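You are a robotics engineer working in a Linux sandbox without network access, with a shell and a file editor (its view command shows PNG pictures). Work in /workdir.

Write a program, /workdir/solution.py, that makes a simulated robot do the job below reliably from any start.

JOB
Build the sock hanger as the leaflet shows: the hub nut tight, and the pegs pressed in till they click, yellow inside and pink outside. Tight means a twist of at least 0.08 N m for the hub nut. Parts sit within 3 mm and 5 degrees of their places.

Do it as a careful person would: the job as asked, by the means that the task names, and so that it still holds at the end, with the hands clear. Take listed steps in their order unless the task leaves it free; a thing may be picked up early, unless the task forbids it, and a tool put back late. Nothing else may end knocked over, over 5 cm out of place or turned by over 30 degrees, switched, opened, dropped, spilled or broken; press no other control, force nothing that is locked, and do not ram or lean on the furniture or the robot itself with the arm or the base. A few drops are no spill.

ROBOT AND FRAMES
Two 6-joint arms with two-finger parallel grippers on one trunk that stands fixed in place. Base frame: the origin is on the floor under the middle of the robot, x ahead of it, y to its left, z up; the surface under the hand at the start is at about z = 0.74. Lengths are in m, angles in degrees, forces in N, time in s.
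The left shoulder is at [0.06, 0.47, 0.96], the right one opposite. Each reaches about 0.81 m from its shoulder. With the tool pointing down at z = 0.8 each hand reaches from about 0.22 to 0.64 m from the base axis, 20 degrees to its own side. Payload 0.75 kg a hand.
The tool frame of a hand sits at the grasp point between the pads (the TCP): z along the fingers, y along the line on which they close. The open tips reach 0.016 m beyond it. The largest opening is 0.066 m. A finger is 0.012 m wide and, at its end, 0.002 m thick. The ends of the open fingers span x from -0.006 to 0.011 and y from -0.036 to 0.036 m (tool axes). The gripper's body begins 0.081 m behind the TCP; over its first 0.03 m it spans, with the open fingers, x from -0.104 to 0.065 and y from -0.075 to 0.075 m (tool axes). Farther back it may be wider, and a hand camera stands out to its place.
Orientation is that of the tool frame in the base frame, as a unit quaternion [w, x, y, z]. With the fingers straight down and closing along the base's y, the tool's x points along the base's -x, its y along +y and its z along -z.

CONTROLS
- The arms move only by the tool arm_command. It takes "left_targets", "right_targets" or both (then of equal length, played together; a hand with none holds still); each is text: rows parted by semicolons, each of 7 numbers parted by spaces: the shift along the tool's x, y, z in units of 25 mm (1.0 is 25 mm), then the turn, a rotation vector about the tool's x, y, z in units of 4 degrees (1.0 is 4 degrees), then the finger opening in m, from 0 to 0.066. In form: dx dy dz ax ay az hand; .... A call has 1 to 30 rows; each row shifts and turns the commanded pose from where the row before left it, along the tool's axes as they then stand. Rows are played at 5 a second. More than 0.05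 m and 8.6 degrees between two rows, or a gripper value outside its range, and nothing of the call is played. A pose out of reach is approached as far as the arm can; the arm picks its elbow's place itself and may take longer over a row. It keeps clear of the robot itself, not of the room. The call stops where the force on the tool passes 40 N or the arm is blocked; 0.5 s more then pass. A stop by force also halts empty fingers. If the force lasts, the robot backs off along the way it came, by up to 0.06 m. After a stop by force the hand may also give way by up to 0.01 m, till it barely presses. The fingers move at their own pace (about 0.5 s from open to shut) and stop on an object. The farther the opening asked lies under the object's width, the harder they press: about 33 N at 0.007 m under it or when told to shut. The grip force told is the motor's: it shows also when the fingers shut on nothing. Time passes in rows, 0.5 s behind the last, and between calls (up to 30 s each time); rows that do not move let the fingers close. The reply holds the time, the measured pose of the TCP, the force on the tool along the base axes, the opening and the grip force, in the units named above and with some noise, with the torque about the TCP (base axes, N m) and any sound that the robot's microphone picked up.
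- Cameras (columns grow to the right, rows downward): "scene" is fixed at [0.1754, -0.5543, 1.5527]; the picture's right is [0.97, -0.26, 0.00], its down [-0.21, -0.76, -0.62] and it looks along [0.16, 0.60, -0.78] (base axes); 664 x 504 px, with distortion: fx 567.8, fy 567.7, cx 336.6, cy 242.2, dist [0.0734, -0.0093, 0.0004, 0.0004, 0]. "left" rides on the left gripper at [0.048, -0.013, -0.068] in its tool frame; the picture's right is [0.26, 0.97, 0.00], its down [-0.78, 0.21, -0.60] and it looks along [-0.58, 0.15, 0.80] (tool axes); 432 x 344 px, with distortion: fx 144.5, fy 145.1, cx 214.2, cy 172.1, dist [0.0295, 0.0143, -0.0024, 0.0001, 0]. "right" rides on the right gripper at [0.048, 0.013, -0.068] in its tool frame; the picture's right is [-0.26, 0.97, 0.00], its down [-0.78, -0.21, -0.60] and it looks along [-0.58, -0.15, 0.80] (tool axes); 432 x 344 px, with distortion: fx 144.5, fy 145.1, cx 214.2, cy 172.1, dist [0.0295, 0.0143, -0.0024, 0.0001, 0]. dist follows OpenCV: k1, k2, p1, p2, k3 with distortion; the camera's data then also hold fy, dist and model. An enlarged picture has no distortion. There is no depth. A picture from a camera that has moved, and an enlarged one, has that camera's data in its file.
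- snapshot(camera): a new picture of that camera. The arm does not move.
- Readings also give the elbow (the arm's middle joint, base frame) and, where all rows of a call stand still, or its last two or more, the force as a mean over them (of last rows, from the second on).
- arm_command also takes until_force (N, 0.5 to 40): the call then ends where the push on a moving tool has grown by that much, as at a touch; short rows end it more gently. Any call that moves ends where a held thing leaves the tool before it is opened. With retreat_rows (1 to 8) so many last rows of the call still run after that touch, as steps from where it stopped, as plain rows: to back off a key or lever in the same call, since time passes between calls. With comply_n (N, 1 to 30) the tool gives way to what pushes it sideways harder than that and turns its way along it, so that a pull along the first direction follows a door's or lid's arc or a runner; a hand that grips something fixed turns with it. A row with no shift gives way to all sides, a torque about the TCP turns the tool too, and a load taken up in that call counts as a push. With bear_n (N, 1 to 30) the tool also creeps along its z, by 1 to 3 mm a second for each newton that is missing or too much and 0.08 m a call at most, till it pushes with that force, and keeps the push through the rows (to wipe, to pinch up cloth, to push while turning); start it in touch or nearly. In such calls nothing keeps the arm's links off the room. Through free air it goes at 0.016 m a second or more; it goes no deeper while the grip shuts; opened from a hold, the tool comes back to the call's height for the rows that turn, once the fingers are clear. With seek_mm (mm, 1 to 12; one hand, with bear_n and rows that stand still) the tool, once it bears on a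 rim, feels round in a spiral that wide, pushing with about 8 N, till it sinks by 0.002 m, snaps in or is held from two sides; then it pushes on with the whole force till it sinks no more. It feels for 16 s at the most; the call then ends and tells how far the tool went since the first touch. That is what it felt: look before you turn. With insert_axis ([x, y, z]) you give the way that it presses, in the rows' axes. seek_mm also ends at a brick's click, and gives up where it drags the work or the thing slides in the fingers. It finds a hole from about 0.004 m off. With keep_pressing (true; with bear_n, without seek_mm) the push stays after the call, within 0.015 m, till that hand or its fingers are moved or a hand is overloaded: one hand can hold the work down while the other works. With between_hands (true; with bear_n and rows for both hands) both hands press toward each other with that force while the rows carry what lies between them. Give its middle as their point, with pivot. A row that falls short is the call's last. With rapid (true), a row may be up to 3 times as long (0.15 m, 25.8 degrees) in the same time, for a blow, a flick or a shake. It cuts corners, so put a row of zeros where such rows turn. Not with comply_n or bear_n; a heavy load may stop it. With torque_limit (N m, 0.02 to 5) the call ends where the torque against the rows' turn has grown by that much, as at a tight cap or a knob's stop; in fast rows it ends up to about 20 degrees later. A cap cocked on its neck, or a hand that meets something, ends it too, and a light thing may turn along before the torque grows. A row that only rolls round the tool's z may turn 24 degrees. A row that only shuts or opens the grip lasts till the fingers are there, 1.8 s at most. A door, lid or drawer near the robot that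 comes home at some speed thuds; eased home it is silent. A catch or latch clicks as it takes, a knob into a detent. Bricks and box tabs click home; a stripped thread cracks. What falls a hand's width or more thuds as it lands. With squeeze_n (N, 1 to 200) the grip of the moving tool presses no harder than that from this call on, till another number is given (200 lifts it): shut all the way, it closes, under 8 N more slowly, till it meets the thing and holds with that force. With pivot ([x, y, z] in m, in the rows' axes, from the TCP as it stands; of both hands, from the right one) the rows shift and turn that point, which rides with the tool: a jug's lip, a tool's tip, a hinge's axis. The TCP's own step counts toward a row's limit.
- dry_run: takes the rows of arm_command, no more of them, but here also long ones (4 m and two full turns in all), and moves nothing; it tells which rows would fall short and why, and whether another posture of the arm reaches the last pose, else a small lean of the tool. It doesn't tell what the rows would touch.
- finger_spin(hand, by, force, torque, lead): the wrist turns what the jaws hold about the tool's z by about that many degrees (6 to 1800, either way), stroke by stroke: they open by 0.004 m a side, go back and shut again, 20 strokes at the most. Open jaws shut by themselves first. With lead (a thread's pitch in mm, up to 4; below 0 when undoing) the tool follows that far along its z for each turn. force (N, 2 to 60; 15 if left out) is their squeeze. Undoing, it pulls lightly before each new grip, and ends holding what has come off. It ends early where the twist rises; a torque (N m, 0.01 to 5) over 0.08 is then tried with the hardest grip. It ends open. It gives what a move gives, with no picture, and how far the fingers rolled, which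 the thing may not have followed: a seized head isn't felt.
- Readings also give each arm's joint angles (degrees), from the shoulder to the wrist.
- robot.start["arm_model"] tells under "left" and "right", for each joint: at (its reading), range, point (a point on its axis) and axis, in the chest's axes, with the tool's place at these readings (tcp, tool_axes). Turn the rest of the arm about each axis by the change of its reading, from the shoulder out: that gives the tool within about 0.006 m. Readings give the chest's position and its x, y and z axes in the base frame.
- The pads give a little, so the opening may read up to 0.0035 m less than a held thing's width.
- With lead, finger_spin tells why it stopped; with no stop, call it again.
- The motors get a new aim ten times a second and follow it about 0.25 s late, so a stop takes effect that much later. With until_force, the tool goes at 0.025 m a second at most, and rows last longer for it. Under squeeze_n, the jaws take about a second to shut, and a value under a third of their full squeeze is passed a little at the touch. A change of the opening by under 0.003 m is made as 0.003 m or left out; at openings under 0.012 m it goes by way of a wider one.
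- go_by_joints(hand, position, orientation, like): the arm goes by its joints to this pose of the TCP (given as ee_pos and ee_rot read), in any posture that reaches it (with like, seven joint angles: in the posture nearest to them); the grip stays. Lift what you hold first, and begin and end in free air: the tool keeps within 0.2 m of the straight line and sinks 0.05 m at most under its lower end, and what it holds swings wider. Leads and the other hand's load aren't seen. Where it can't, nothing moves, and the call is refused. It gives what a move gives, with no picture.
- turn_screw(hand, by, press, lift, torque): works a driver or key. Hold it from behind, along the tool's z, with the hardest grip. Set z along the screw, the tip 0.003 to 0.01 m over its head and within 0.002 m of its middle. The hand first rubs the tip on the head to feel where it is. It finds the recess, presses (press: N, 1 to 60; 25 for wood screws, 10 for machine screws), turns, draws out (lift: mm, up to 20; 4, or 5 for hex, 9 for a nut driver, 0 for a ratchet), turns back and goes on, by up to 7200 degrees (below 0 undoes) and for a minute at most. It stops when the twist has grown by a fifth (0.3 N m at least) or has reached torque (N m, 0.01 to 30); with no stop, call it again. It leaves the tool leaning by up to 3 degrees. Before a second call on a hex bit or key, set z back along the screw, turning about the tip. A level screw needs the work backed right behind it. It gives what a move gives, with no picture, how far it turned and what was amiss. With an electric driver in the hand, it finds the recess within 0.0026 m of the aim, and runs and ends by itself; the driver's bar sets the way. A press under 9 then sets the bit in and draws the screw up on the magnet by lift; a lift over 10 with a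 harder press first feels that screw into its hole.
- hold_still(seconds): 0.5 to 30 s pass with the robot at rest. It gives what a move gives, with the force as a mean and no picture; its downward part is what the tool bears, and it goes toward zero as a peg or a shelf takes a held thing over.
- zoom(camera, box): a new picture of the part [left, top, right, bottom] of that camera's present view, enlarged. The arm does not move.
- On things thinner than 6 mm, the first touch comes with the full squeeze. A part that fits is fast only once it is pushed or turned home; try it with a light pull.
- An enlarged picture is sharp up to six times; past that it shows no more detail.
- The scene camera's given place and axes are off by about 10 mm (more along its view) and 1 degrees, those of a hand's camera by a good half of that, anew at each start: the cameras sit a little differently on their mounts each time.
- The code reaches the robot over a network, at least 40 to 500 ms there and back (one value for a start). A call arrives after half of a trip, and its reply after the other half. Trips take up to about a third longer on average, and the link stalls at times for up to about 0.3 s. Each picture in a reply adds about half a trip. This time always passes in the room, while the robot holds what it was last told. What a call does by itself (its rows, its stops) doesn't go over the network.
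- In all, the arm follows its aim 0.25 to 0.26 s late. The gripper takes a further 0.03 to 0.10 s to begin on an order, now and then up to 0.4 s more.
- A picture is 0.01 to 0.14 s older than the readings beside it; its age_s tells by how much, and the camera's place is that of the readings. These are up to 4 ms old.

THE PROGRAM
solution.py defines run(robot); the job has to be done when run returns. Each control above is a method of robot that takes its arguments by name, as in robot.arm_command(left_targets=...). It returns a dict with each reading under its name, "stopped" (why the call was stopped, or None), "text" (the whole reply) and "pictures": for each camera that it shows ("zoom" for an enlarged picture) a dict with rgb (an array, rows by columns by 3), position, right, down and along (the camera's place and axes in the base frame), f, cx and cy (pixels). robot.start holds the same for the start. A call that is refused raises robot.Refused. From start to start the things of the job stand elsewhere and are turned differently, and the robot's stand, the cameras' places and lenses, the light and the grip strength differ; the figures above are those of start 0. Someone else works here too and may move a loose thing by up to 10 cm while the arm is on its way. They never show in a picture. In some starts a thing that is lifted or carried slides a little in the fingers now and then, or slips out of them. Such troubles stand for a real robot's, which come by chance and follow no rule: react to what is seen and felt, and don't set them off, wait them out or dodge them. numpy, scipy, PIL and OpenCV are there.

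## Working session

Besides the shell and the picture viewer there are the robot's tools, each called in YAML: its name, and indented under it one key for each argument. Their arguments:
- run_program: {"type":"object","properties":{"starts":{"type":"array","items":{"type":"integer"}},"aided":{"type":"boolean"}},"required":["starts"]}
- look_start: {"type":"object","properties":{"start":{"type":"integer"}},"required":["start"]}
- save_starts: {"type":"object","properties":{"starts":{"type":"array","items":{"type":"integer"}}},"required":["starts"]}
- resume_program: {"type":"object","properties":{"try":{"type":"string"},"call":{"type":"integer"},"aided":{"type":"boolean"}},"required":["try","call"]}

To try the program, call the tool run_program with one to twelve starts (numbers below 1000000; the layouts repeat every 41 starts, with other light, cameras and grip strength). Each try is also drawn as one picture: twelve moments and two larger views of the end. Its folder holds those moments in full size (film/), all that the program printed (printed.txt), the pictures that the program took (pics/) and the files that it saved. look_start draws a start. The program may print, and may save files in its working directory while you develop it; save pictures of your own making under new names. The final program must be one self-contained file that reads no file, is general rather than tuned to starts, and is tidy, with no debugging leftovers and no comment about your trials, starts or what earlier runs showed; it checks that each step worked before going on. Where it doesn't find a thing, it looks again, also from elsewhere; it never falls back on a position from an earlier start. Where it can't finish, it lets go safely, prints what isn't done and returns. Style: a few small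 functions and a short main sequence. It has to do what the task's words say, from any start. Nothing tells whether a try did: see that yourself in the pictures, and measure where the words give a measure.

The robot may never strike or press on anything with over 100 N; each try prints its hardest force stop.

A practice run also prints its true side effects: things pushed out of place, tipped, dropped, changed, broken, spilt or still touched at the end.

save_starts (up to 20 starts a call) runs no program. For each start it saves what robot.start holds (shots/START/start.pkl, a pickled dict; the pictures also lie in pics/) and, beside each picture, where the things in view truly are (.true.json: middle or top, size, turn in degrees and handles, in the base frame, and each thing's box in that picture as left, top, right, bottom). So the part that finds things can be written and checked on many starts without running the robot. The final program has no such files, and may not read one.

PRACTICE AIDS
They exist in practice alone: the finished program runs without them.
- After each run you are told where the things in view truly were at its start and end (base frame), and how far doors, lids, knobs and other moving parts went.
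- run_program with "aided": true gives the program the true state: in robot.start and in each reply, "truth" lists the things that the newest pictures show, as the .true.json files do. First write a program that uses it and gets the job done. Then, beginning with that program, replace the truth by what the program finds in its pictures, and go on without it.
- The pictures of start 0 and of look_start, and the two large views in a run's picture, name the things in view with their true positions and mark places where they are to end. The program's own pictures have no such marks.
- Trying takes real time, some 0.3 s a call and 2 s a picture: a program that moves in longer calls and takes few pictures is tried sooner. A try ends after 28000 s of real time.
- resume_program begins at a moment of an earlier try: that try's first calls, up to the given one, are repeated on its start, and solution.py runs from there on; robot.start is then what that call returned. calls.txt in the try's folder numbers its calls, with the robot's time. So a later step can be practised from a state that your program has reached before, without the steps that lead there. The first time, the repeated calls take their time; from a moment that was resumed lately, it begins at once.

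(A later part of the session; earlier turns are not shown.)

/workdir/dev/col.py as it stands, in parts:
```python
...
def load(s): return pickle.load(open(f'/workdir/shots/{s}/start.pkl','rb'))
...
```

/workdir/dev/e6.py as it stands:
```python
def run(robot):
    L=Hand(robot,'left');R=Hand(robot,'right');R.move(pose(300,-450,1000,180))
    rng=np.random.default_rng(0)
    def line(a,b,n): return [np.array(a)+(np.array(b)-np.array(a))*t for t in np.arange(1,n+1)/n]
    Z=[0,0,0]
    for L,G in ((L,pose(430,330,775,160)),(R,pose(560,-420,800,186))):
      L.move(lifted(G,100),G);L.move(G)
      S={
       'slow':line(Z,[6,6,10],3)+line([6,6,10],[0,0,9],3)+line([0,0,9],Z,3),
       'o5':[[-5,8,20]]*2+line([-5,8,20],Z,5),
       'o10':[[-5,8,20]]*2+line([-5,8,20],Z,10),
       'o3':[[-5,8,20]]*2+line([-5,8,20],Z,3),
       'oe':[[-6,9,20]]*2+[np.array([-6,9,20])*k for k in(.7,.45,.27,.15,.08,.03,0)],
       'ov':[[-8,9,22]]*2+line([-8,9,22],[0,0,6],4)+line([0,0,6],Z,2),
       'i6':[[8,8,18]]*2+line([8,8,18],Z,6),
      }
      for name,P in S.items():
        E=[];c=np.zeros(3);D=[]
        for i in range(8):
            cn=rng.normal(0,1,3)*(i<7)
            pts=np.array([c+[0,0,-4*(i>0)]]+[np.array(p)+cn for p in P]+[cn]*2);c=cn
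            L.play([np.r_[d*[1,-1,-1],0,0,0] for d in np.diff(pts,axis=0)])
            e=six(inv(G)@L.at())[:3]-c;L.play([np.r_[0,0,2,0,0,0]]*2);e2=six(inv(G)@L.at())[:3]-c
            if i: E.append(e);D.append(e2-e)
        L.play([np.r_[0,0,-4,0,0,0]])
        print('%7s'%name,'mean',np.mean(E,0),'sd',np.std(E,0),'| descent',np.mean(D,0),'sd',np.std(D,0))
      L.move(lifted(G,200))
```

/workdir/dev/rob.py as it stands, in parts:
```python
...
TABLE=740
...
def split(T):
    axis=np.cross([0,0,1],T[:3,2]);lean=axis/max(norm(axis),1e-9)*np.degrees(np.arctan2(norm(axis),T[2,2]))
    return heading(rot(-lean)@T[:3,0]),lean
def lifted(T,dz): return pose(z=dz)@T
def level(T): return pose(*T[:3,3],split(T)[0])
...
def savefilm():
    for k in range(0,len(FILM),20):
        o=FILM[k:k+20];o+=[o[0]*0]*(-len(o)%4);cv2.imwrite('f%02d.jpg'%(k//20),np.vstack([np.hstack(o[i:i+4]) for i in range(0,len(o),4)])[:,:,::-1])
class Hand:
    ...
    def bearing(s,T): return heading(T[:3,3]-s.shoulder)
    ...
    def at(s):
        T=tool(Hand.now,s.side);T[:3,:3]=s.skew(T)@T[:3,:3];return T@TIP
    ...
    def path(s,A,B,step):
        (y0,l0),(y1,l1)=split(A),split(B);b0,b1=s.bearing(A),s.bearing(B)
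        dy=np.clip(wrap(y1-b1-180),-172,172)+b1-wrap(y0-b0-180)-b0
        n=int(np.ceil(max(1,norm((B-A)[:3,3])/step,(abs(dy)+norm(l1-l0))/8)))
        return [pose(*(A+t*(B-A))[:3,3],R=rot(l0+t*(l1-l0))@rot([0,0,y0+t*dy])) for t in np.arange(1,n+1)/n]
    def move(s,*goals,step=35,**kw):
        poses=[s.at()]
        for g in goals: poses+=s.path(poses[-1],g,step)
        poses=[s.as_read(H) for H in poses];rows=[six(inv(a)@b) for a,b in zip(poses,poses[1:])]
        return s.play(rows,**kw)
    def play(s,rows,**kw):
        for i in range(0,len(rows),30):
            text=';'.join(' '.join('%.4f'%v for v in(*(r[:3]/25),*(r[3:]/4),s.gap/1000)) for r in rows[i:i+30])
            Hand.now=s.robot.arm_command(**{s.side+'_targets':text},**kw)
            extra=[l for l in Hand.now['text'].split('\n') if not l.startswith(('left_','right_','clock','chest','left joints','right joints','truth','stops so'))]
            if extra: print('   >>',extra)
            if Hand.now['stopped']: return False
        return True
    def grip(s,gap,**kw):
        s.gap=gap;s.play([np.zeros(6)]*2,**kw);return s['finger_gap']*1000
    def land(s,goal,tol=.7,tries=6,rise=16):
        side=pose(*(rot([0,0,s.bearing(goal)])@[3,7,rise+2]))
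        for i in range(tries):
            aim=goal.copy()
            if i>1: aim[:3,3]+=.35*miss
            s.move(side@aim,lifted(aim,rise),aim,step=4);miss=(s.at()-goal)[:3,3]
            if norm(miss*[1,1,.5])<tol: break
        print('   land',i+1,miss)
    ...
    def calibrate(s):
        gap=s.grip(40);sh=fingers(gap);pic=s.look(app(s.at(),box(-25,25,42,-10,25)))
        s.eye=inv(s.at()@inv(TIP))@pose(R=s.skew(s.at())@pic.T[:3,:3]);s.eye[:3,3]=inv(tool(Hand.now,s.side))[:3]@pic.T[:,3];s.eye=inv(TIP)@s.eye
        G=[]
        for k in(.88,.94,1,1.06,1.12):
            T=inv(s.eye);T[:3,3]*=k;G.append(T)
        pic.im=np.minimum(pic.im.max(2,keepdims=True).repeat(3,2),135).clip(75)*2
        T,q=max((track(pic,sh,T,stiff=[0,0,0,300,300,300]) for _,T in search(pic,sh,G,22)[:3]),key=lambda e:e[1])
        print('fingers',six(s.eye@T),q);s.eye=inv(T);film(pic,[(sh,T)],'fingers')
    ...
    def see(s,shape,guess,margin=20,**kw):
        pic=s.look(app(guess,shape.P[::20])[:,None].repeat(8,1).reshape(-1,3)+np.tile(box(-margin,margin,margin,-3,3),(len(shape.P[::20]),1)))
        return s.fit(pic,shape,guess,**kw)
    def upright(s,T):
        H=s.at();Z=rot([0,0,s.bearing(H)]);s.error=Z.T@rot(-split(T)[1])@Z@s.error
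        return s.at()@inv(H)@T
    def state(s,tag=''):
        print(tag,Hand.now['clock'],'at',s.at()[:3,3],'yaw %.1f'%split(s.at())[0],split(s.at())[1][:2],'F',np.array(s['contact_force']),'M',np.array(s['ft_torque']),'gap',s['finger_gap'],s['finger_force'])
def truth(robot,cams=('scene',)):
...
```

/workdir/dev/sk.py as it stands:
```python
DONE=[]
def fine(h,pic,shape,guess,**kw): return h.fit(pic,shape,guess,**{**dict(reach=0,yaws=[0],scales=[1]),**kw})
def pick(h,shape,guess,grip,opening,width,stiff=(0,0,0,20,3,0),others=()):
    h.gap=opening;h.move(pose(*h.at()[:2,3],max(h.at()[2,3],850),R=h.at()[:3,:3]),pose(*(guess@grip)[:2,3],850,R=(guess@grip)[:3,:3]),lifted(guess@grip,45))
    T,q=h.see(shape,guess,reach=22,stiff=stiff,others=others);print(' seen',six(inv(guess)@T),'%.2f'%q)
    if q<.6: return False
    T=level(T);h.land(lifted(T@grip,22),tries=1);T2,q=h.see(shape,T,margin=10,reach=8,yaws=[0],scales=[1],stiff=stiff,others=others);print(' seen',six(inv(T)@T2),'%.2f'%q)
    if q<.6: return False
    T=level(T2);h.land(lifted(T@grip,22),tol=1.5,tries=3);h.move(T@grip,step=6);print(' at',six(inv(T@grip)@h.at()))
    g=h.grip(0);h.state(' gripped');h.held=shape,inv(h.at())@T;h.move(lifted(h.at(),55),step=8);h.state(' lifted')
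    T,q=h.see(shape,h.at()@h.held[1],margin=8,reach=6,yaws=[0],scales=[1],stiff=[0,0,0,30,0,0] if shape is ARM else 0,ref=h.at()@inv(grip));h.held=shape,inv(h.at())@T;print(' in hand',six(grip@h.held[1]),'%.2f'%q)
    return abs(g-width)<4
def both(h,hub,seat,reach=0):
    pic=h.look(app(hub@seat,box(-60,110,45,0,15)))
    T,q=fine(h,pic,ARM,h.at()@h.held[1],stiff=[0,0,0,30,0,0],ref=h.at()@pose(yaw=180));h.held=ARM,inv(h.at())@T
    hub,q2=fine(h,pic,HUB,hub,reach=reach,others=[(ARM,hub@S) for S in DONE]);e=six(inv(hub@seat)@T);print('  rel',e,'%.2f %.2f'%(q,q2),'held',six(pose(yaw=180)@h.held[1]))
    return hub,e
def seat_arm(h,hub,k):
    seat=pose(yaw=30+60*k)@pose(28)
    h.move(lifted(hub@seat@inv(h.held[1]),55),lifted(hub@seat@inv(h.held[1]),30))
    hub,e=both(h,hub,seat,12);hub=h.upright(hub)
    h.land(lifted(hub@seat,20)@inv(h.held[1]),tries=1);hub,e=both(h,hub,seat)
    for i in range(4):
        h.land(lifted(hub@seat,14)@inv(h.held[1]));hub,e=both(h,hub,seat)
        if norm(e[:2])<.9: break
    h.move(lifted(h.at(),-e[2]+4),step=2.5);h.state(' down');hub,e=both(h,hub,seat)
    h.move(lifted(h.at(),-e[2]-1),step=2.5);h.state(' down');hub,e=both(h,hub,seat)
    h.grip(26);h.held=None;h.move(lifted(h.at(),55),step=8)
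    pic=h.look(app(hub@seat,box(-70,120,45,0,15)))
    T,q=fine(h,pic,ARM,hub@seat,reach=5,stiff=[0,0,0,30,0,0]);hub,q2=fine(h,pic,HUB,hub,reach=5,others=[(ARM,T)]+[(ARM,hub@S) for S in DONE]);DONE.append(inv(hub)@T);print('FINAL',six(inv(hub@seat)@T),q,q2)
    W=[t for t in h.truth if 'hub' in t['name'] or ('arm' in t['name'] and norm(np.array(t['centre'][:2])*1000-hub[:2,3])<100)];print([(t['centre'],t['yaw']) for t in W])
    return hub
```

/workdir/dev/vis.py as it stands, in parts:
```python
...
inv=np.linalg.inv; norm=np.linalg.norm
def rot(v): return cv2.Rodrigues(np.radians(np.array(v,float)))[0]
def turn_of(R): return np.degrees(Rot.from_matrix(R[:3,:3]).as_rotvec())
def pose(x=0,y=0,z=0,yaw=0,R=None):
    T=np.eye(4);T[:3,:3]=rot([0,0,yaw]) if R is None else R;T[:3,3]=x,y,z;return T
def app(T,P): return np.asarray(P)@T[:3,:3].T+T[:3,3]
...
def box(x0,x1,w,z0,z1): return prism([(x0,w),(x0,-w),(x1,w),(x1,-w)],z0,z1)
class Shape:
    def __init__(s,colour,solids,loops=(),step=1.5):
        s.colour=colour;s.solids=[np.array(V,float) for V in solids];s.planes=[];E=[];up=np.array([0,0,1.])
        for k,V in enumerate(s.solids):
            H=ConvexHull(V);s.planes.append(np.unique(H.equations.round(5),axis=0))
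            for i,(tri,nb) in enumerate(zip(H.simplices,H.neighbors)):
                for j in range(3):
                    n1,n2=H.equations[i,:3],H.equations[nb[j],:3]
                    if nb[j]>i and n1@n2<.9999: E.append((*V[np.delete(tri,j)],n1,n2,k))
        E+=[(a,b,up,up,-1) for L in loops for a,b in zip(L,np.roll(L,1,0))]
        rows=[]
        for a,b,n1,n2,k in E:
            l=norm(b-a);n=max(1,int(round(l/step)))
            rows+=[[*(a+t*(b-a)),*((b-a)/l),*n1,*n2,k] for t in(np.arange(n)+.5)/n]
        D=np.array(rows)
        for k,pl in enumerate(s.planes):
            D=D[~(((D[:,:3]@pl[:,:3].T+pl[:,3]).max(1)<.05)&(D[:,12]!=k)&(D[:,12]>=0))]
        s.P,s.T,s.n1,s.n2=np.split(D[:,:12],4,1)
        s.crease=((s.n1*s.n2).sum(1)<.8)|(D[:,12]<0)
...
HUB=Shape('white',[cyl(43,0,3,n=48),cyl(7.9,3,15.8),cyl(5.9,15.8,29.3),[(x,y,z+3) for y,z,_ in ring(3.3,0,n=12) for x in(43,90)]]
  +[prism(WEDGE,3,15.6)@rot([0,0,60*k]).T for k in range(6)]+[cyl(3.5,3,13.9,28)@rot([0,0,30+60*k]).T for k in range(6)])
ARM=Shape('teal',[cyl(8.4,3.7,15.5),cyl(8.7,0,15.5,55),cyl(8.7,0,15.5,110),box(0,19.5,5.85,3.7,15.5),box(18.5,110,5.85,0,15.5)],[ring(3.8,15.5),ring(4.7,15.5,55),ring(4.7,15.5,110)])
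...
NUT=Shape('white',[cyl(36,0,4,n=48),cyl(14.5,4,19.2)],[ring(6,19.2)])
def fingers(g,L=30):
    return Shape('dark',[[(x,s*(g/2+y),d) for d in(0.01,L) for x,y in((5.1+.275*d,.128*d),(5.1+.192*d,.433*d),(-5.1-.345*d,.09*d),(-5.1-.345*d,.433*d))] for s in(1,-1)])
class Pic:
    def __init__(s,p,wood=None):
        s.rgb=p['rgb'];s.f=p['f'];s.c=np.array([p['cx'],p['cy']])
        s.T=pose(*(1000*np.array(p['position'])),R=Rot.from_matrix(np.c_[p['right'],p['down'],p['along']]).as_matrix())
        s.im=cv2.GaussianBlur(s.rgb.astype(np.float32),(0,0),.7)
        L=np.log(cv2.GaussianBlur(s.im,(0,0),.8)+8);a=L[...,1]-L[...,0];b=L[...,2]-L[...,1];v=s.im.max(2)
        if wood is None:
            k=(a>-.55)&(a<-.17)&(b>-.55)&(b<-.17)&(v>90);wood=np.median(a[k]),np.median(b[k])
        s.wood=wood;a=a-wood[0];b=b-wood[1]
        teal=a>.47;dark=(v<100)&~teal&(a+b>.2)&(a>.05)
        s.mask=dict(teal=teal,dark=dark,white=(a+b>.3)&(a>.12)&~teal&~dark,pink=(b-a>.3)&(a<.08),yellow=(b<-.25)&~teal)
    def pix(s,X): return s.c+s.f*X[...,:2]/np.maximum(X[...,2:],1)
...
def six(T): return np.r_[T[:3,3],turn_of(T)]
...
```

```bash
cd /workdir; head -5 runs/014_start16/printed.txt | cut -c1-900; grep -n 'FINAL\|>>' runs/014_start16/printed.txt | cut -c1-200;  awk '/FINAL/{n++} n==4' runs/014_start16/printed.txt | head -0;  awk '/FINAL/{n++} n==3' runs/014_start16/printed.txt | cut -c1-140 | head -30; tail -2 runs/014_start16/calls.txt | cut -c1-200
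```

```text
fingers [-8.62 -0.69 -2.6  -0.02  0.   -0.02] 0.45901639344262296
{'stopped': None, 'text': 'every row is in reach', 'every row is in reach': '', 'truth': [{'name': 'hanger hub', 'centre': [0.494, 0.154, 0.755], 'size': [0.086, 0.181, 0.032], 'yaw': -13.0, 'tilt': 0, 'foot_top_z': [0.739, 0.771]}, {'name': 'hanger arm', 'centre': [0.23, 0.358, 0.748], 'size': [0.127, 0.018, 0.016], 'yaw': -106.0, 'tilt': 0, 'foot_top_z': [0.74, 0.756]}, {'name': 'hanger arm', 'centre': [0.309, 0.311, 0.748], 'size': [0.127, 0.018, 0.016], 'yaw': -85.0, 'tilt': 0, 'foot_top_z': [0.74, 0.756]}, {'name': 'hanger arm', 'centre': [0.432, 0.396, 0.748], 'size': [0.127, 0.018, 0.016], 'yaw': 10.0, 'tilt': 0, 'foot_top_z': [0.74, 0.756]}, {'name': 'hanger arm', 'centre': [0.513, 0.315, 0.748], 'size': [0.127, 0.018, 0.016], 'yaw': -26.0, 'tilt': 0, 'foot_top_z': [0.74, 0.756]}, {'name': 'hanger arm', 'centre': [0.6, 0.45, 0.748], 'size': [0.127, 0.018, 0.016], 'yaw': -16.0, 't
{'stopped': None, 'text': "left hand would fall short: row 1 (row 1: the arm would meet the robot's body; short by 0.008 m and 0.0 degrees; no clear posture reaches the last pose from here; it does with the tool turned by [-11.0, 11.0, 0.0] degrees about the base axes)", 'truth': [{'name': 'hanger hub', 'centre': [0.494, 0.154, 0.755], 'size': [0.086, 0.181, 0.032], 'yaw': -13.0, 'tilt': 0, 'foot_top_z': [0.739, 0.771]}, {'name': 'hanger arm', 'centre': [0.23, 0.358, 0.748], 'size': [0.127, 0.018, 0.016], 'yaw': -106.0, 'tilt': 0, 'foot_top_z': [0.74, 0.756]}, {'name': 'hanger arm', 'centre': [0.309, 0.311, 0.748], 'size': [0.127, 0.018, 0.016], 'yaw': -85.0, 'tilt': 0, 'foot_top_z': [0.74, 0.756]}, {'name': 'hanger arm', 'centre': [0.432, 0.396, 0.748], 'size': [0.127, 0.018, 0.016], 'yaw': 10.0, 'tilt': 0, 'foot_top_z':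 [0.74, 0.756]}, {'name': 'hanger arm', 'centre': [0.513, 0.315, 0.
{'stopped': None, 'text': 'left hand would fall short: row 1 (row 1: the arm is stretched; short by 0.032 m and 0.0 degrees; no clear posture reaches the last pose from here; it does with the tool turned by [0.0, -30.0, 1.0] degrees about the base axes)', 'truth': [{'name': 'hanger hub', 'centre': [0.494, 0.154, 0.755], 'size': [0.086, 0.181, 0.032], 'yaw': -13.0, 'tilt': 0, 'foot_top_z': [0.739, 0.771]}, {'name': 'hanger arm', 'centre': [0.23, 0.358, 0.748], 'size': [0.127, 0.018, 0.016], 'yaw': -106.0, 'tilt': 0, 'foot_top_z': [0.74, 0.756]}, {'name': 'hanger arm', 'centre': [0.309, 0.311, 0.748], 'size': [0.127, 0.018, 0.016], 'yaw': -85.0, 'tilt': 0, 'foot_top_z': [0.74, 0.756]}, {'name': 'hanger arm', 'centre': [0.432, 0.396, 0.748], 'size': [0.127, 0.018, 0.016], 'yaw': 10.0, 'tilt': 0, 'foot_top_z': [0.74, 0.756]}, {'name': 'hanger arm', 'centre': [0.513, 0.315, 0.748], 'size': [0
hub [482.34 106.23 739.25   0.     0.    78.55] 0.863849765258216 [-1.77 -0.1   0.  ]
33:FINAL [-0.69  0.1   0.78  0.12  0.32 -0.14] 0.9032258064516129 0.7805825242718447
52:FINAL [-0.22  0.42 -0.51 -0.07  0.03  0.27] 0.8814432989690721 0.8554216867469879
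71:FINAL [-0.06  0.32  0.02  0.6   0.2  -0.13] 0.8372093023255814 0.8408071748878924
92:FINAL [ 1.99  1.02 12.22 -0.34  6.16 -0.29] 0.9342105263157895 0.8592436974789915
98:   >> ["left hand out of reach, approached as far as the arm can: row 4 (row 4: the arm would meet the robot's body; short by 0.005 m and 0.0 degrees)"]
114:FINAL [-0.19 -0.43  0.01 -0.87  0.27  0.31] 0.8136482939632546 0.8508604206500956
133:FINAL [-0.7   0.21  0.9  -0.32  0.56 -0.9 ] 0.8333333333333334 0.8954869358669834
FINAL [-0.06  0.32  0.02  0.6   0.2  -0.13] 0.8372093023255814 0.8408071748878924
[([0.452, 0.222, 0.755], -14.0), ([0.382, 0.117, 0.748], -135.0), ([0.36, 0.197, 0.748], 166.0), ([0.418, 0.257, 0.748], 105.0)]
 seen [ 3.16  0.29  1.46  0.03 -0.27  1.1 ] 0.84
   land 1 [ 0.07  0.03 -1.55]
 seen [-0.63 -0.63 -1.25 -0.1   0.01 -0.17] 0.90
   land 1 [ 0.27 -0.39 -0.61]
 at [ 0.5   1.19  0.    0.19 -0.09  0.07]
 gripped 223.2 at [306.8  325.83 743.01] yaw 95.8 [0.16 0.12] F [ 1.2 -0.3  1.7] M [-0.09  0.01  0.01] gap 0.0109 28.9
 lifted 225.6 at [299.87 329.98 790.68] yaw 95.8 [1.07 1.3 ] F [-0.4  0.3 -4.4] M [-0.01 -0.04  0.01] gap 0.0109 28.5
 in hand [ 0.61 -0.04 -0.04 -0.03 -0.46  0.36] 0.91
  rel [-1.88  1.95 36.98 -0.06  0.21 -0.75] 0.88 0.78 held [-37.48   0.01  -3.14  -0.02  -0.4    0.27]
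   land 1 [ 6.44 -2.45  2.9 ]
  rel [ 2.94  4.95 22.78  0.68 -0.7   0.15] 0.87 0.84 held [-37.49   0.01  -3.1   -0.02  -0.39   0.24]
   land 6 [-1.18  1.65 -2.05]
  rel [-0.87 -0.45 12.79 -0.04  1.2   0.45] 0.91 0.79 held [-37.64  -0.02  -2.49  -0.02   0.1    0.17]
   land 1 [ 0.23 -0.07 -0.87]
  rel [-0.08  0.32 14.2  -0.62  0.27 -0.14] 0.86 0.81 held [-37.8   -0.04  -2.08  -0.02   0.49   0.21]
 down 258.7 at [458.59 109.23 754.15] yaw 106.5 [-0.78 -0.05] F [-0.2  0.9  7.8] M [ 0.3   0.17 -0.01] gap 0.0109 28.6
  rel [ 2.01  0.96 11.91  0.35 -0.39 -0.01] 0.88 0.80 held [-37.7   -0.03  -2.25  -0.02   0.46   0.21]
 down 261.6 at [459.77 107.83 749.23] yaw 106.5 [-1.14 -0.34] F [-3.2  3.3 14.5] M [ 0.32  0.28 -0.02] gap 0.0109 29.3
  rel [ 2.34  1.18 11.45  0.87  5.17 -0.39] 0.93 0.79 held [-38.3   -0.03   2.4   -0.01   6.49   0.05]
198 374.5 s arm_command
199 375.1 s zoom
```

```bash
cd /workdir; python - <<'E'
s=open('dev/vis.py').read()
s=s.replace("s.colour=colour;s.solids","s.colour=colour;s.loops=loops;s.solids")
s=s.replace("def fingers(","""def joined(colour,parts): return Shape(colour,[app(T,V) for m,T in parts for V in m.solids],[app(T,V) for m,T in parts for V in m.loops])
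SEATS=[pose(yaw=30+60*k)@pose(28) for k in range(6)]
def fingers(""")
s=s.replace("yellow=(b<-.25)&~teal)","yellow=(b<-.25)&~teal);s.mask['both']=teal|s.mask['white']")
open('dev/vis.py','w').write(s)
s=open('dev/sk.py').read()
a=s.index("    for i in range(4):\n        h.land(lifted(hub@seat,14)");b=s.index("    h.grip(26);h.held=None")
s=s[:a]+'''    for i in range(8):
        h.land(lifted(hub@seat,14)@inv(h.held[1]));hub,e=both(h,hub,seat)
        if norm(e[:2])>1: continue
        h.move(lifted(h.at(),7-e[2]),step=3.5);h.state(' down');hub,e=both(h,hub,seat)
        if e[2]<10.3: break
    h.move(lifted(h.at(),-e[2]-1.5),step=2.5);h.state(' down');hub,e=both(h,hub,seat)
'''+s[b:]
open('dev/sk.py','w').write(s)
E
cat > dev/e8.py <<'E'
def run(robot):
    try: main(robot)
    finally: savefilm()
def main(robot):
    L=Hand(robot,'left');L.move(pose(400,350,950,170));L.calibrate();L.grip(66)
    hub=truth(robot,('scene','left'))['hub'][0]
    DONE.extend(SEATS[k] for k in(0,1,2,4,5))
    L.move(pose(*hub[:2,3],810,L.bearing(hub)+180)@pose(-20))
    T,q=L.see(HUB,hub,reach=15,others=[(ARM,hub@S) for S in SEATS]);hub=L.upright(T);print('hub',six(hub),q,turn_of(L.error))
    pick(L,ARM,hub@SEATS[3]@pose(1,0,12,R=rot([0,6,0])),pose(38,0,0,180),30,12)
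    hub=seat_arm(L,hub,3)
    L.move(lifted(L.at(),40))
    nut=pose(310,0,TABLE,L.bearing(pose(310))+180)
    pick(L,NUT,nut,pose(0,0,9),46,29,stiff=[0,0,0,2,2,100])
    FRAME=joined('both',[(HUB,np.eye(4))]+[(ARM,S) for S in DONE])
    yaw=pose(yaw=L.bearing(hub)+180-split(hub)[0])
    def look(reach=0):
        pic=L.look(app(hub,box(-75,75,75,0,15)))
        T,q=fine(L,pic,NUT,L.at()@L.held[1],stiff=[0,0,0,0,0,100]);L.held=NUT,inv(L.at())@T
        H,q2=fine(L,pic,FRAME,hub,reach=reach);e=six(inv(H@yaw)@T);print('  rel',e,'%.2f %.2f'%(q,q2),'held',six(L.held[1]),'hub',six(H));return H,e
    L.move(lifted(L.at(),40),lifted(hub@yaw,70)@inv(L.held[1]),lifted(hub@yaw,55)@inv(L.held[1]));hub,e=look(10)
    for i in range(5):
        L.land(lifted(hub@yaw,35)@inv(L.held[1]));hub,e=look()
        if norm(e[:2])<.9:break
    for i in range(3):
        L.move(lifted(L.at(),-4),step=2);L.state('down');hub,e=look()
    pickle.dump((L.eye,L.error,L.wood,L.held[1],hub,DONE),open('state.pkl','wb'))
E
cat dev/vis.py dev/rob.py dev/sk.py dev/e8.py > solution.py
```

```text
(no output)
```

resume_program:
  try: "runs/014_start16"
  call: 199
  aided: true

```text
start 16: the program crashed; ended at 393 s after 12 calls; force stops 0; side effects: none; picture: runs/015_start16/film.png
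truly, at the start (base frame, m): hanger hub middle [0.494, 0.154, 0.755], turned -13.0 degrees; hanger arm middle [0.23, 0.358, 0.748], turned -106.0 degrees; hanger arm middle [0.309, 0.311, 0.748], turned -85.0 degrees; hanger arm middle [0.432, 0.396, 0.748], turned 10.0 degrees; hanger arm middle [0.513, 0.315, 0.748], turned -26.0 degrees; hanger arm middle [0.6, 0.45, 0.748], turned -16.0 degrees; hanger arm middle [0.321, 0.147, 0.748], turned -113.0 degrees; yellow hanger peg middle [0.4, -0.175, 0.783], turned 28.0 degrees; pink hanger peg middle [0.443, -0.256, 0.783], turned 28.0 degrees; yellow hanger peg middle [0.312, -0.222, 0.783], turned 28.0 degrees; pink hanger peg middle [0.355, -0.303, 0.783], turned 28.0 degrees; yellow hanger peg middle [0.333, -0.263, 0.783], turned 28.0 degrees; pink hanger peg middle [0.334, -0.158, 0.783], turned 28.0 degrees; yellow hanger peg middle [0.378, -0.239, 0.783], turned 28.0 degrees; pink hanger peg middle [0.399, -0.28, 0.783], turned 28.0 degrees; yellow hanger peg middle [0.29, -0.181, 0.783], turned 28.0 degrees
truly, at the end (base frame, m): hanger hub middle [0.451, 0.222, 0.755], turned -14.0 degrees; hanger arm middle [0.52, 0.156, 0.748], turned -15.0 degrees; hanger arm middle [0.464, 0.093, 0.754], turned -74.0 degrees; hanger arm middle [0.382, 0.117, 0.748], turned -134.0 degrees; hanger arm middle [0.359, 0.197, 0.748], turned 165.0 degrees; hanger arm middle [0.497, 0.236, 0.748], turned 45.0 degrees; hanger arm middle [0.418, 0.256, 0.748], turned 104.0 degrees; yellow hanger peg middle [0.4, -0.175, 0.783], turned 28.0 degrees; pink hanger peg middle [0.443, -0.256, 0.783], turned 28.0 degrees; yellow hanger peg middle [0.312, -0.222, 0.783], turned 28.0 degrees; pink hanger peg middle [0.355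, -0.303, 0.783], turned 28.0 degrees; yellow hanger peg middle [0.333, -0.263, 0.783], turned 28.0 degrees; pink hanger peg middle [0.334, -0.158, 0.783], turned 28.0 degrees; yellow hanger peg middle [0.378, -0.239, 0.783], turned 28.0 degrees; pink hanger peg middle [0.399, -0.28, 0.783], turned 28.0 degrees; yellow hanger peg middle [0.29, -0.181, 0.783], turned 28.0 degrees
fingers [-7.72  0.25 -0.4   0.    0.    0.  ] 0.3524590163934426
hub [439.87 174.94 738.53   0.     0.    77.73] 0.871841155234657 [-1.26 -0.41 -0.  ]
 seen [ 2.89  0.32  1.14 -0.18  0.53 -0.44] 0.84
   land 1 [ 2.28  0.2  -3.56]
 seen [ 2.3  -0.22 -3.61 -0.05  0.51 -1.11] 0.56
Traceback (most recent call last):
  File "solution.py", line 259, in run
    try: main(robot)
         ~~~~^^^^^^^
  File "solution.py", line 268, in main
    hub=seat_arm(L,hub,3)
  File "solution.py", line 244, in seat_arm
    h.move(lifted(hub@seat@inv(h.held[1]),55),lifted(hub@seat@inv(h.held[1]),30))
                               ~~~~~~^^^
TypeError: 'NoneType' object is not subscriptable
```

```bash
cd /workdir; python - <<'E'
import cv2,numpy as np
def t(f,k): a=cv2.imread(f);return a[344*(k//4):344*(k//4+1),432*(k%4):432*(k%4+1)]
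b=cv2.imread('dev/a.png')
cv2.imwrite('dev/b.png',np.vstack([np.hstack([t('runs/014_start16/f00.jpg',0),t('runs/015_start16/f00.jpg',0),t('runs/015_start16/f00.jpg',2),t('runs/015_start16/f00.jpg',3)]),b]))
E
```

```text
(no output)
```

View /workdir/dev/b.png

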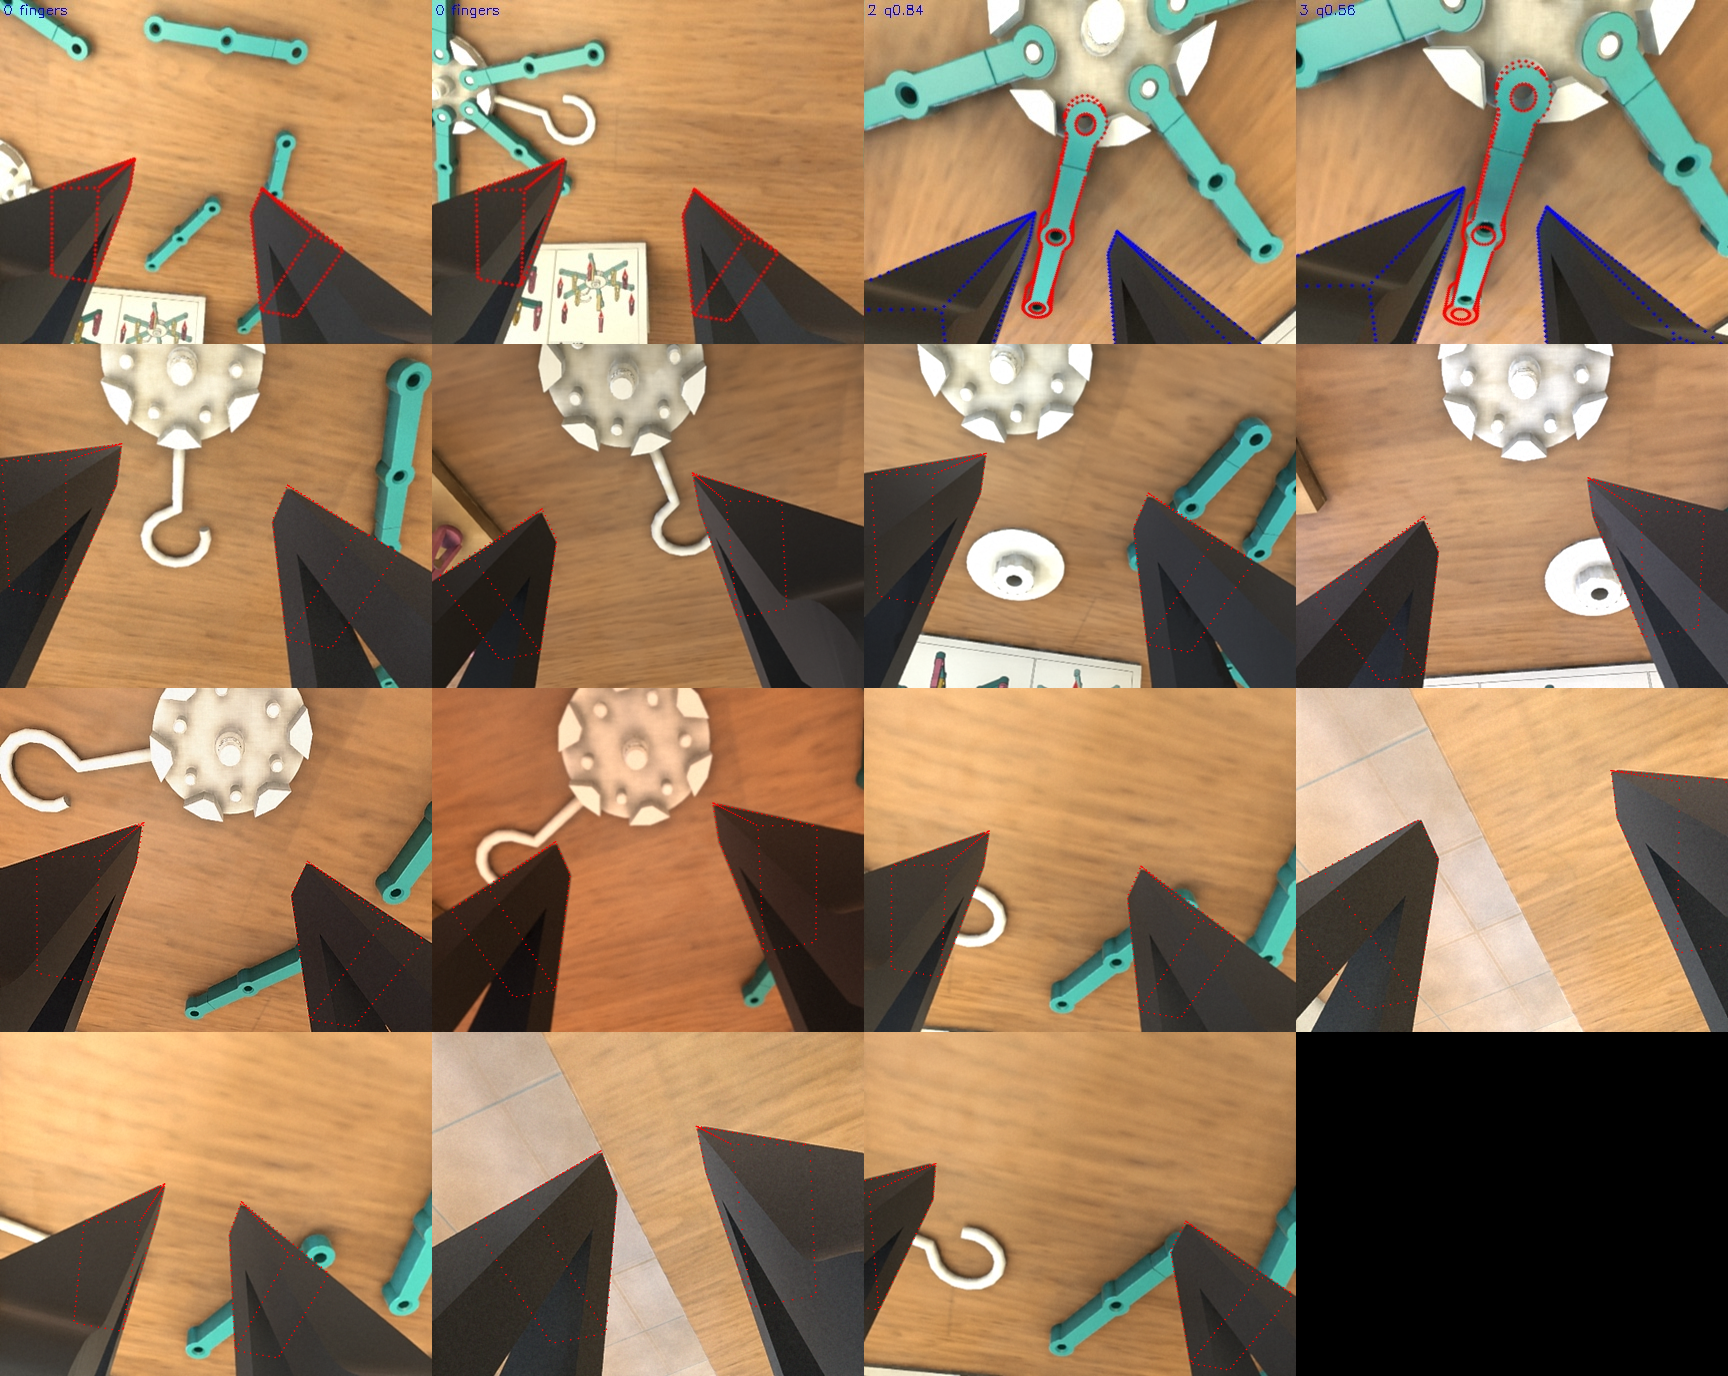

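```bash
cd /workdir; python - <<'E'
s=open('dev/sk.py').read()
s=s.replace("T=level(T);h.land","T=flat(T);h.land").replace("T=level(T2);","T=flat(T2);")
s=s.replace("def fine(","def flat(T): return level(T) if norm(split(T)[1])<3 else T\ndef fine(")
open('dev/sk.py','w').write(s)
s=open('dev/rob.py').read()
s=s.replace("gap=s.grip(40);sh=fingers(gap);pic=s.look(app(s.at(),box(-25,25,42,-10,25)))","gap=s.grip(62);sh=fingers(gap);pic=s.look(app(s.at(),box(-20,20,50,-10,20)))")
open('dev/rob.py','w').write(s)
E
sed -i 's/pose(38,0,0,180),30,12)/pose(38,0,3,180),30,12)/' dev/e8.py
cat dev/vis.py dev/rob.py dev/sk.py dev/e8.py > solution.py
```

```text
(no output)
```

resume_program:
  try: "runs/014_start16"
  call: 199
  aided: true

```text
start 16: the program ran to its end; ended at 508 s after 68 calls; force stops 0; side effects: hanger cap is still touched; picture: runs/016_start16/film.png
truly, at the start (base frame, m): hanger hub middle [0.494, 0.154, 0.755], turned -13.0 degrees; hanger arm middle [0.23, 0.358, 0.748], turned -106.0 degrees; hanger arm middle [0.309, 0.311, 0.748], turned -85.0 degrees; hanger arm middle [0.432, 0.396, 0.748], turned 10.0 degrees; hanger arm middle [0.513, 0.315, 0.748], turned -26.0 degrees; hanger arm middle [0.6, 0.45, 0.748], turned -16.0 degrees; hanger arm middle [0.321, 0.147, 0.748], turned -113.0 degrees; yellow hanger peg middle [0.4, -0.175, 0.783], turned 28.0 degrees; pink hanger peg middle [0.443, -0.256, 0.783], turned 28.0 degrees; yellow hanger peg middle [0.312, -0.222, 0.783], turned 28.0 degrees; pink hanger peg middle [0.355, -0.303, 0.783], turned 28.0 degrees; yellow hanger peg middle [0.333, -0.263, 0.783], turned 28.0 degrees; pink hanger peg middle [0.334, -0.158, 0.783], turned 28.0 degrees; yellow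 hanger peg middle [0.378, -0.239, 0.783], turned 28.0 degrees; pink hanger peg middle [0.399, -0.28, 0.783], turned 28.0 degrees; yellow hanger peg middle [0.29, -0.181, 0.783], turned 28.0 degrees
truly, at the end (base frame, m): hanger hub middle [0.452, 0.22, 0.755], turned -13.0 degrees; hanger arm middle [0.522, 0.155, 0.748], turned -14.0 degrees; hanger arm middle [0.463, 0.094, 0.748], turned -76.0 degrees; hanger arm middle [0.383, 0.116, 0.748], turned -136.0 degrees; hanger arm middle [0.361, 0.196, 0.748], turned 165.0 degrees; hanger arm middle [0.498, 0.236, 0.748], turned 47.0 degrees; hanger arm middle [0.419, 0.255, 0.748], turned 105.0 degrees; yellow hanger peg middle [0.4, -0.175, 0.783], turned 28.0 degrees; pink hanger peg middle [0.443, -0.256, 0.783], turned 28.0 degrees; yellow hanger peg middle [0.312, -0.222, 0.783], turned 28.0 degrees; pink hanger peg middle [0.355, -0.303, 0.783], turned 28.0 degrees; yellow hanger peg middle [0.333, -0.263, 0.783], turned 28.0 degrees; pink hanger peg middle [0.334, -0.158, 0.783], turned 28.0 degrees; yellow hanger peg middle [0.378, -0.239, 0.783], turned 28.0 degrees; pink hanger peg middle [0.399, -0.28, 0.783], turned 28.0 degrees; yellow hanger peg middle [0.29, -0.181, 0.783], turned 28.0 degrees
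7.85 110.49 754.78] yaw 107.8 [-0.12 -0.55] F [-0.5  0.8  2.1] M [ 0.06  0.04 -0.07] gap 0.0109 29.4
  rel [ 0.    0.05  8.63  0.4  -0.52  0.06] 0.93 0.77 held [-38.13   0.    -5.62   0.    -0.62   0.06]
 down 442.4 at [457.55 110.09 746.38] yaw 107.8 [-0.12 -0.55] F [-0.8  1.7  5.2] M [ 0.22  0.18 -0.01] gap 0.0109 29.3
  rel [ 0.15 -0.17  0.08  0.74 -0.73  0.23] 0.95 0.85 held [-38.09   0.02  -5.68  -0.01  -1.02  -0.05]
FINAL [-0.51 -0.36  0.09 -0.27  0.49  0.37] 0.8530927835051546 0.8689320388349514
[([0.451, 0.222, 0.755], -14.0), ([0.52, 0.156, 0.748], -15.0), ([0.462, 0.096, 0.748], -74.0), ([0.381, 0.117, 0.748], -134.0), ([0.359, 0.197, 0.748], 165.0), ([0.497, 0.236, 0.748], 45.0), ([0.418, 0.256, 0.748], 104.0)]
 seen [10.83 -0.28  7.36  0.43  1.23 -8.  ] 0.83
   land 1 [ 3.01 -0.62  0.24]
 seen [ 1.29 -1.41 -2.63  0.38  0.93 -0.  ] 0.66
   land 1 [ 0.2   0.23 -0.12]
 at [-0.2   0.3  -0.22  0.09 -0.06  0.03]
 gripped 463.6 at [305.05  11.27 752.5 ] yaw 110.2 [-0.04  0.02] F [-0.9  3.3  4.4] M [-0.15  0.11  0.01] gap 0.0297 29.2
 lifted 465.9 at [302.19  18.16 789.16] yaw 110.4 [2.11 0.9 ] F [ 0.8 -1.8 -3.4] M [-0.05 -0.08  0.04] gap 0.0297 29.2
 in hand [ 0.04  0.62 -0.76  0.37  3.32  0.1 ] 0.63
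  rel [-7.1   5.39 67.24  0.22  2.36 -0.26] 0.65 0.74 held [ 0.23  0.75 -9.16  0.4   3.32  0.1 ] hub [439.09 173.25 742.12  -0.63   1.63  76.86]
   land 3 [ 0.2  -0.13  0.87]
  rel [-1.07  1.52 36.42 -0.05 -0.32  0.04] 0.75 0.75 held [ 0.19  0.74 -9.6   0.32  3.14  0.11] hub [439.04 173.95 741.09  -0.91   1.56  76.92]
   land 6 [-0.13  0.66 -0.67]
  rel [ 0.16  0.67 34.12  0.06  0.22 -0.24] 0.77 0.76 held [ 0.12  0.7  -9.66  0.37  3.16  0.1 ] hub [439.05 174.22 741.24  -0.63   1.6   76.94]
down 502.3 at [440.04 174.86 782.58] yaw 140.9 [0.67 2.78] F [-0.6  0.9  3.8] M [ 0.02  0.13 -0.02] gap 0.0297 28.4
  rel [ 1.15  1.19 33.06  0.42  1.09 -0.2 ] 0.73 0.72 held [ 0.09  0.88 -9.76  0.77  3.2   0.09] hub [439.8  174.01 739.77   0.13   1.77  76.78]
down 504.6 at [440.7  174.54 780.47] yaw 140.9 [0.6  2.56] F [1.4 0.4 5.4] M [ 0.18 -0.11 -0.02] gap 0.0297 29.4
  rel [ 2.58  1.34 31.55 -0.54  1.82 -0.21] 0.74 0.65 held [ 0.14  0.57 -9.39 -0.01  3.82  0.12] hub [441.91 173.11 739.51  -0.01   1.86  76.81]
down 507.1 at [440.26 173.82 779.35] yaw 140.8 [0.52 2.34] F [-1.7  1.7  8.2] M [ 0.21 -0.02 -0.01] gap 0.0297 29.1
  rel [ 2.17  1.41 31.38 -0.99  2.04 -0.47] 0.77 0.58 held [ 0.08  0.37 -9.41 -0.57  3.93  0.14] hub [441.52 172.87 738.54  -0.08   1.65  76.97]
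```

```bash
cd /workdir; ls runs/016_start16/*.jpg; tail -1 runs/016_start16/calls.txt; cat > dev/t.py <<'E'
import cv2,numpy as np,sys,glob,os
run=sorted(glob.glob('runs/*'+sys.argv[1]))[-1] if not os.path.isdir(sys.argv[1]) else sys.argv[1]
def t(k): a=cv2.imread(f'{run}/f{k//20:02d}.jpg');k%=20;return a[344*(k//4):344*(k//4+1),432*(k%4):432*(k%4+1)]
ks=[]
for a in sys.argv[2:]: ks+=list(range(int(a.split('-')[0]),int(a.split('-')[-1])+1))
o=[t(k) for k in ks];n=min(4,len(o));o+=[o[0]*0]*(-len(o)%n)
cv2.imwrite('dev/a.png',np.vstack([np.hstack(o[i:i+n]) for i in range(0,len(o),n)]))
E
grep -c . runs/016_start16/printed.txt; python dev/t.py runs/016_start16 21-32
```

```text
runs/016_start16/f00.jpg
runs/016_start16/f01.jpg
267 507.4 s zoom
42
```

View /workdir/dev/a.png

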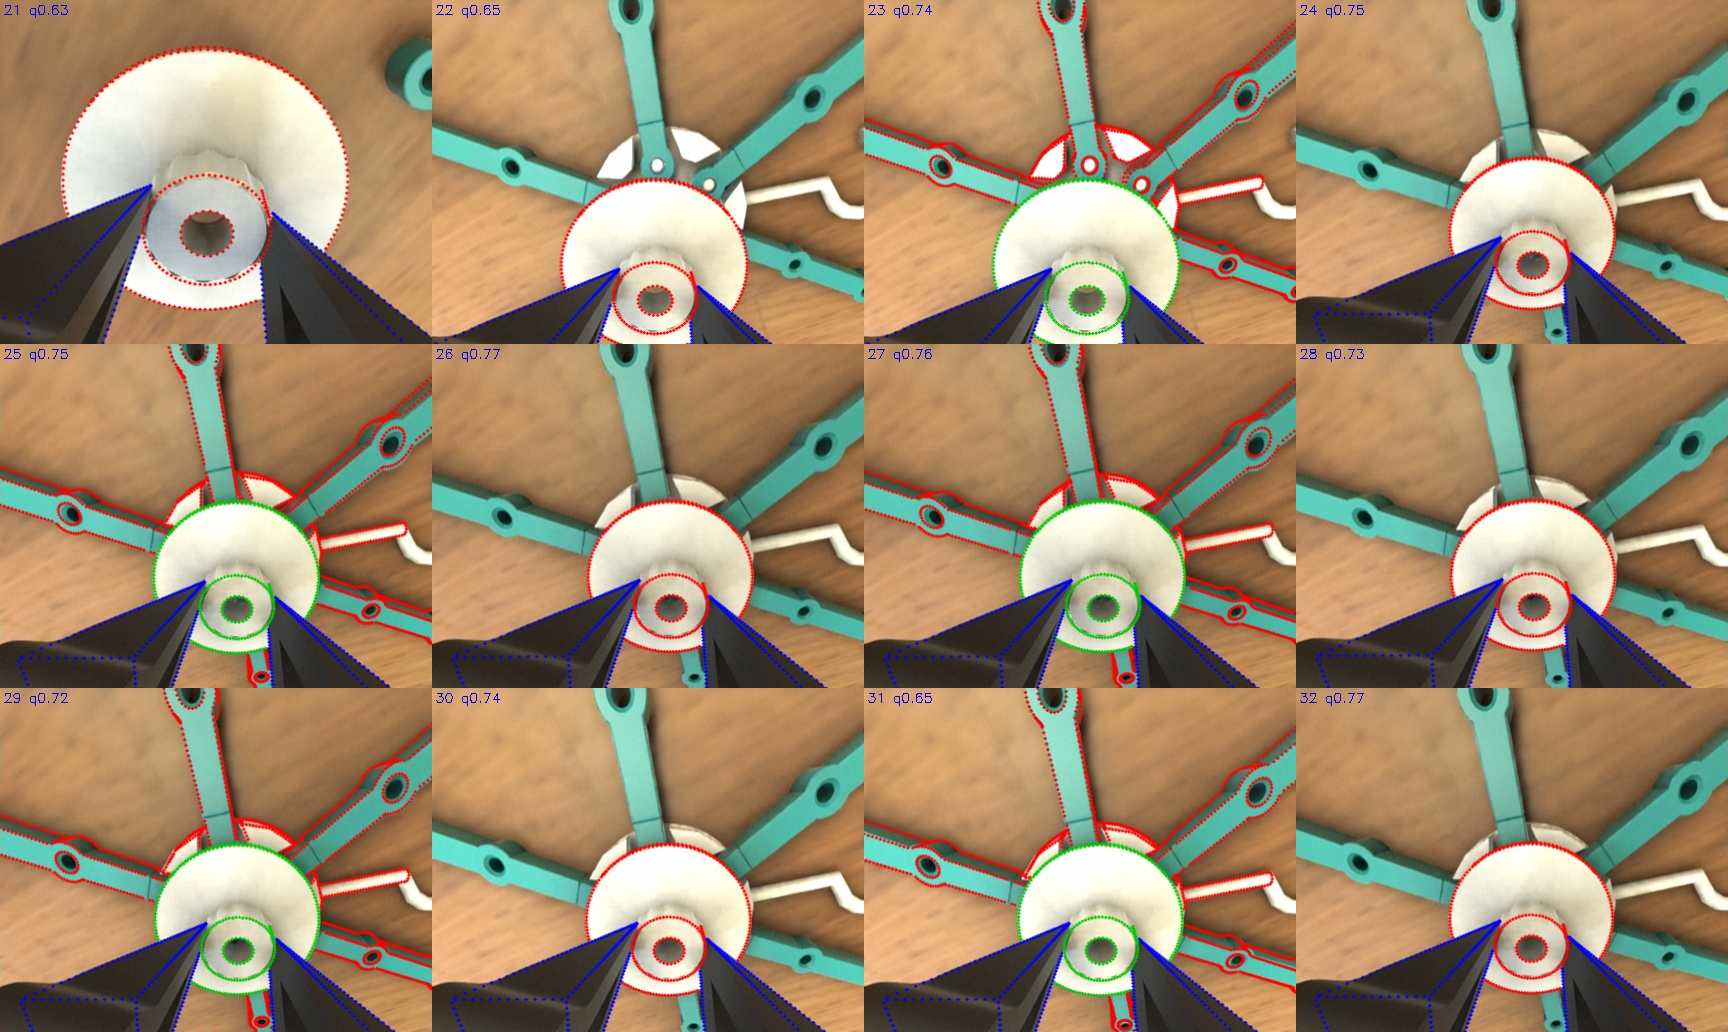

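```bash
cd /workdir; cat > dev/e9.py <<'E'
def run(robot):
    try: main(robot)
    finally: savefilm()
def main(robot):
    L=Hand(robot,'left');L.gap=0
    L.eye,L.error,L.wood,held,hub,D=pickle.load(open('/workdir/runs/016_start16/state.pkl','rb'));L.held=NUT,held;DONE.extend(D)
    Hand.now=robot.hold_still(seconds=.5)
    FRAME=joined('both',[(HUB,np.eye(4))]+[(ARM,S) for S in DONE])
    def look(reach=0):
        pic=L.look(app(hub,box(-75,75,75,0,15)))
        T,q=fine(L,pic,NUT,L.at()@L.held[1],stiff=[0,0,0,0,0,100]);L.held=NUT,inv(L.at())@T
        H,q2=fine(L,pic,FRAME,hub,reach=reach,yaws=(-10,0,10) if reach else [0]);e=np.r_[(inv(H)@T)[:3,3],split(inv(H)@T)[1][:2]];print('  rel',e,'%.2f %.2f'%(q,q2),'held',L.held[1][:3,3],'hub',six(H));return H,e
    L.play([np.zeros(6)]*2,bear_n=8,seek_mm=4);L.state('seek');hub,e=look(6)
    for i in range(5):
        Hand.now=robot.finger_spin(hand='left',by=360,lead=2,force=15);print([l for l in Hand.now['text'].split('\n') if not l.startswith(('left_','right_','clock','chest'))]);L.state('spin');hub,e=look(6)
        print([(t['centre'],t['yaw']) for t in L.truth if 'peg' not in t['name']])
E
cat dev/vis.py dev/rob.py dev/sk.py dev/e9.py > solution.py
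```

```text
(no output)
```

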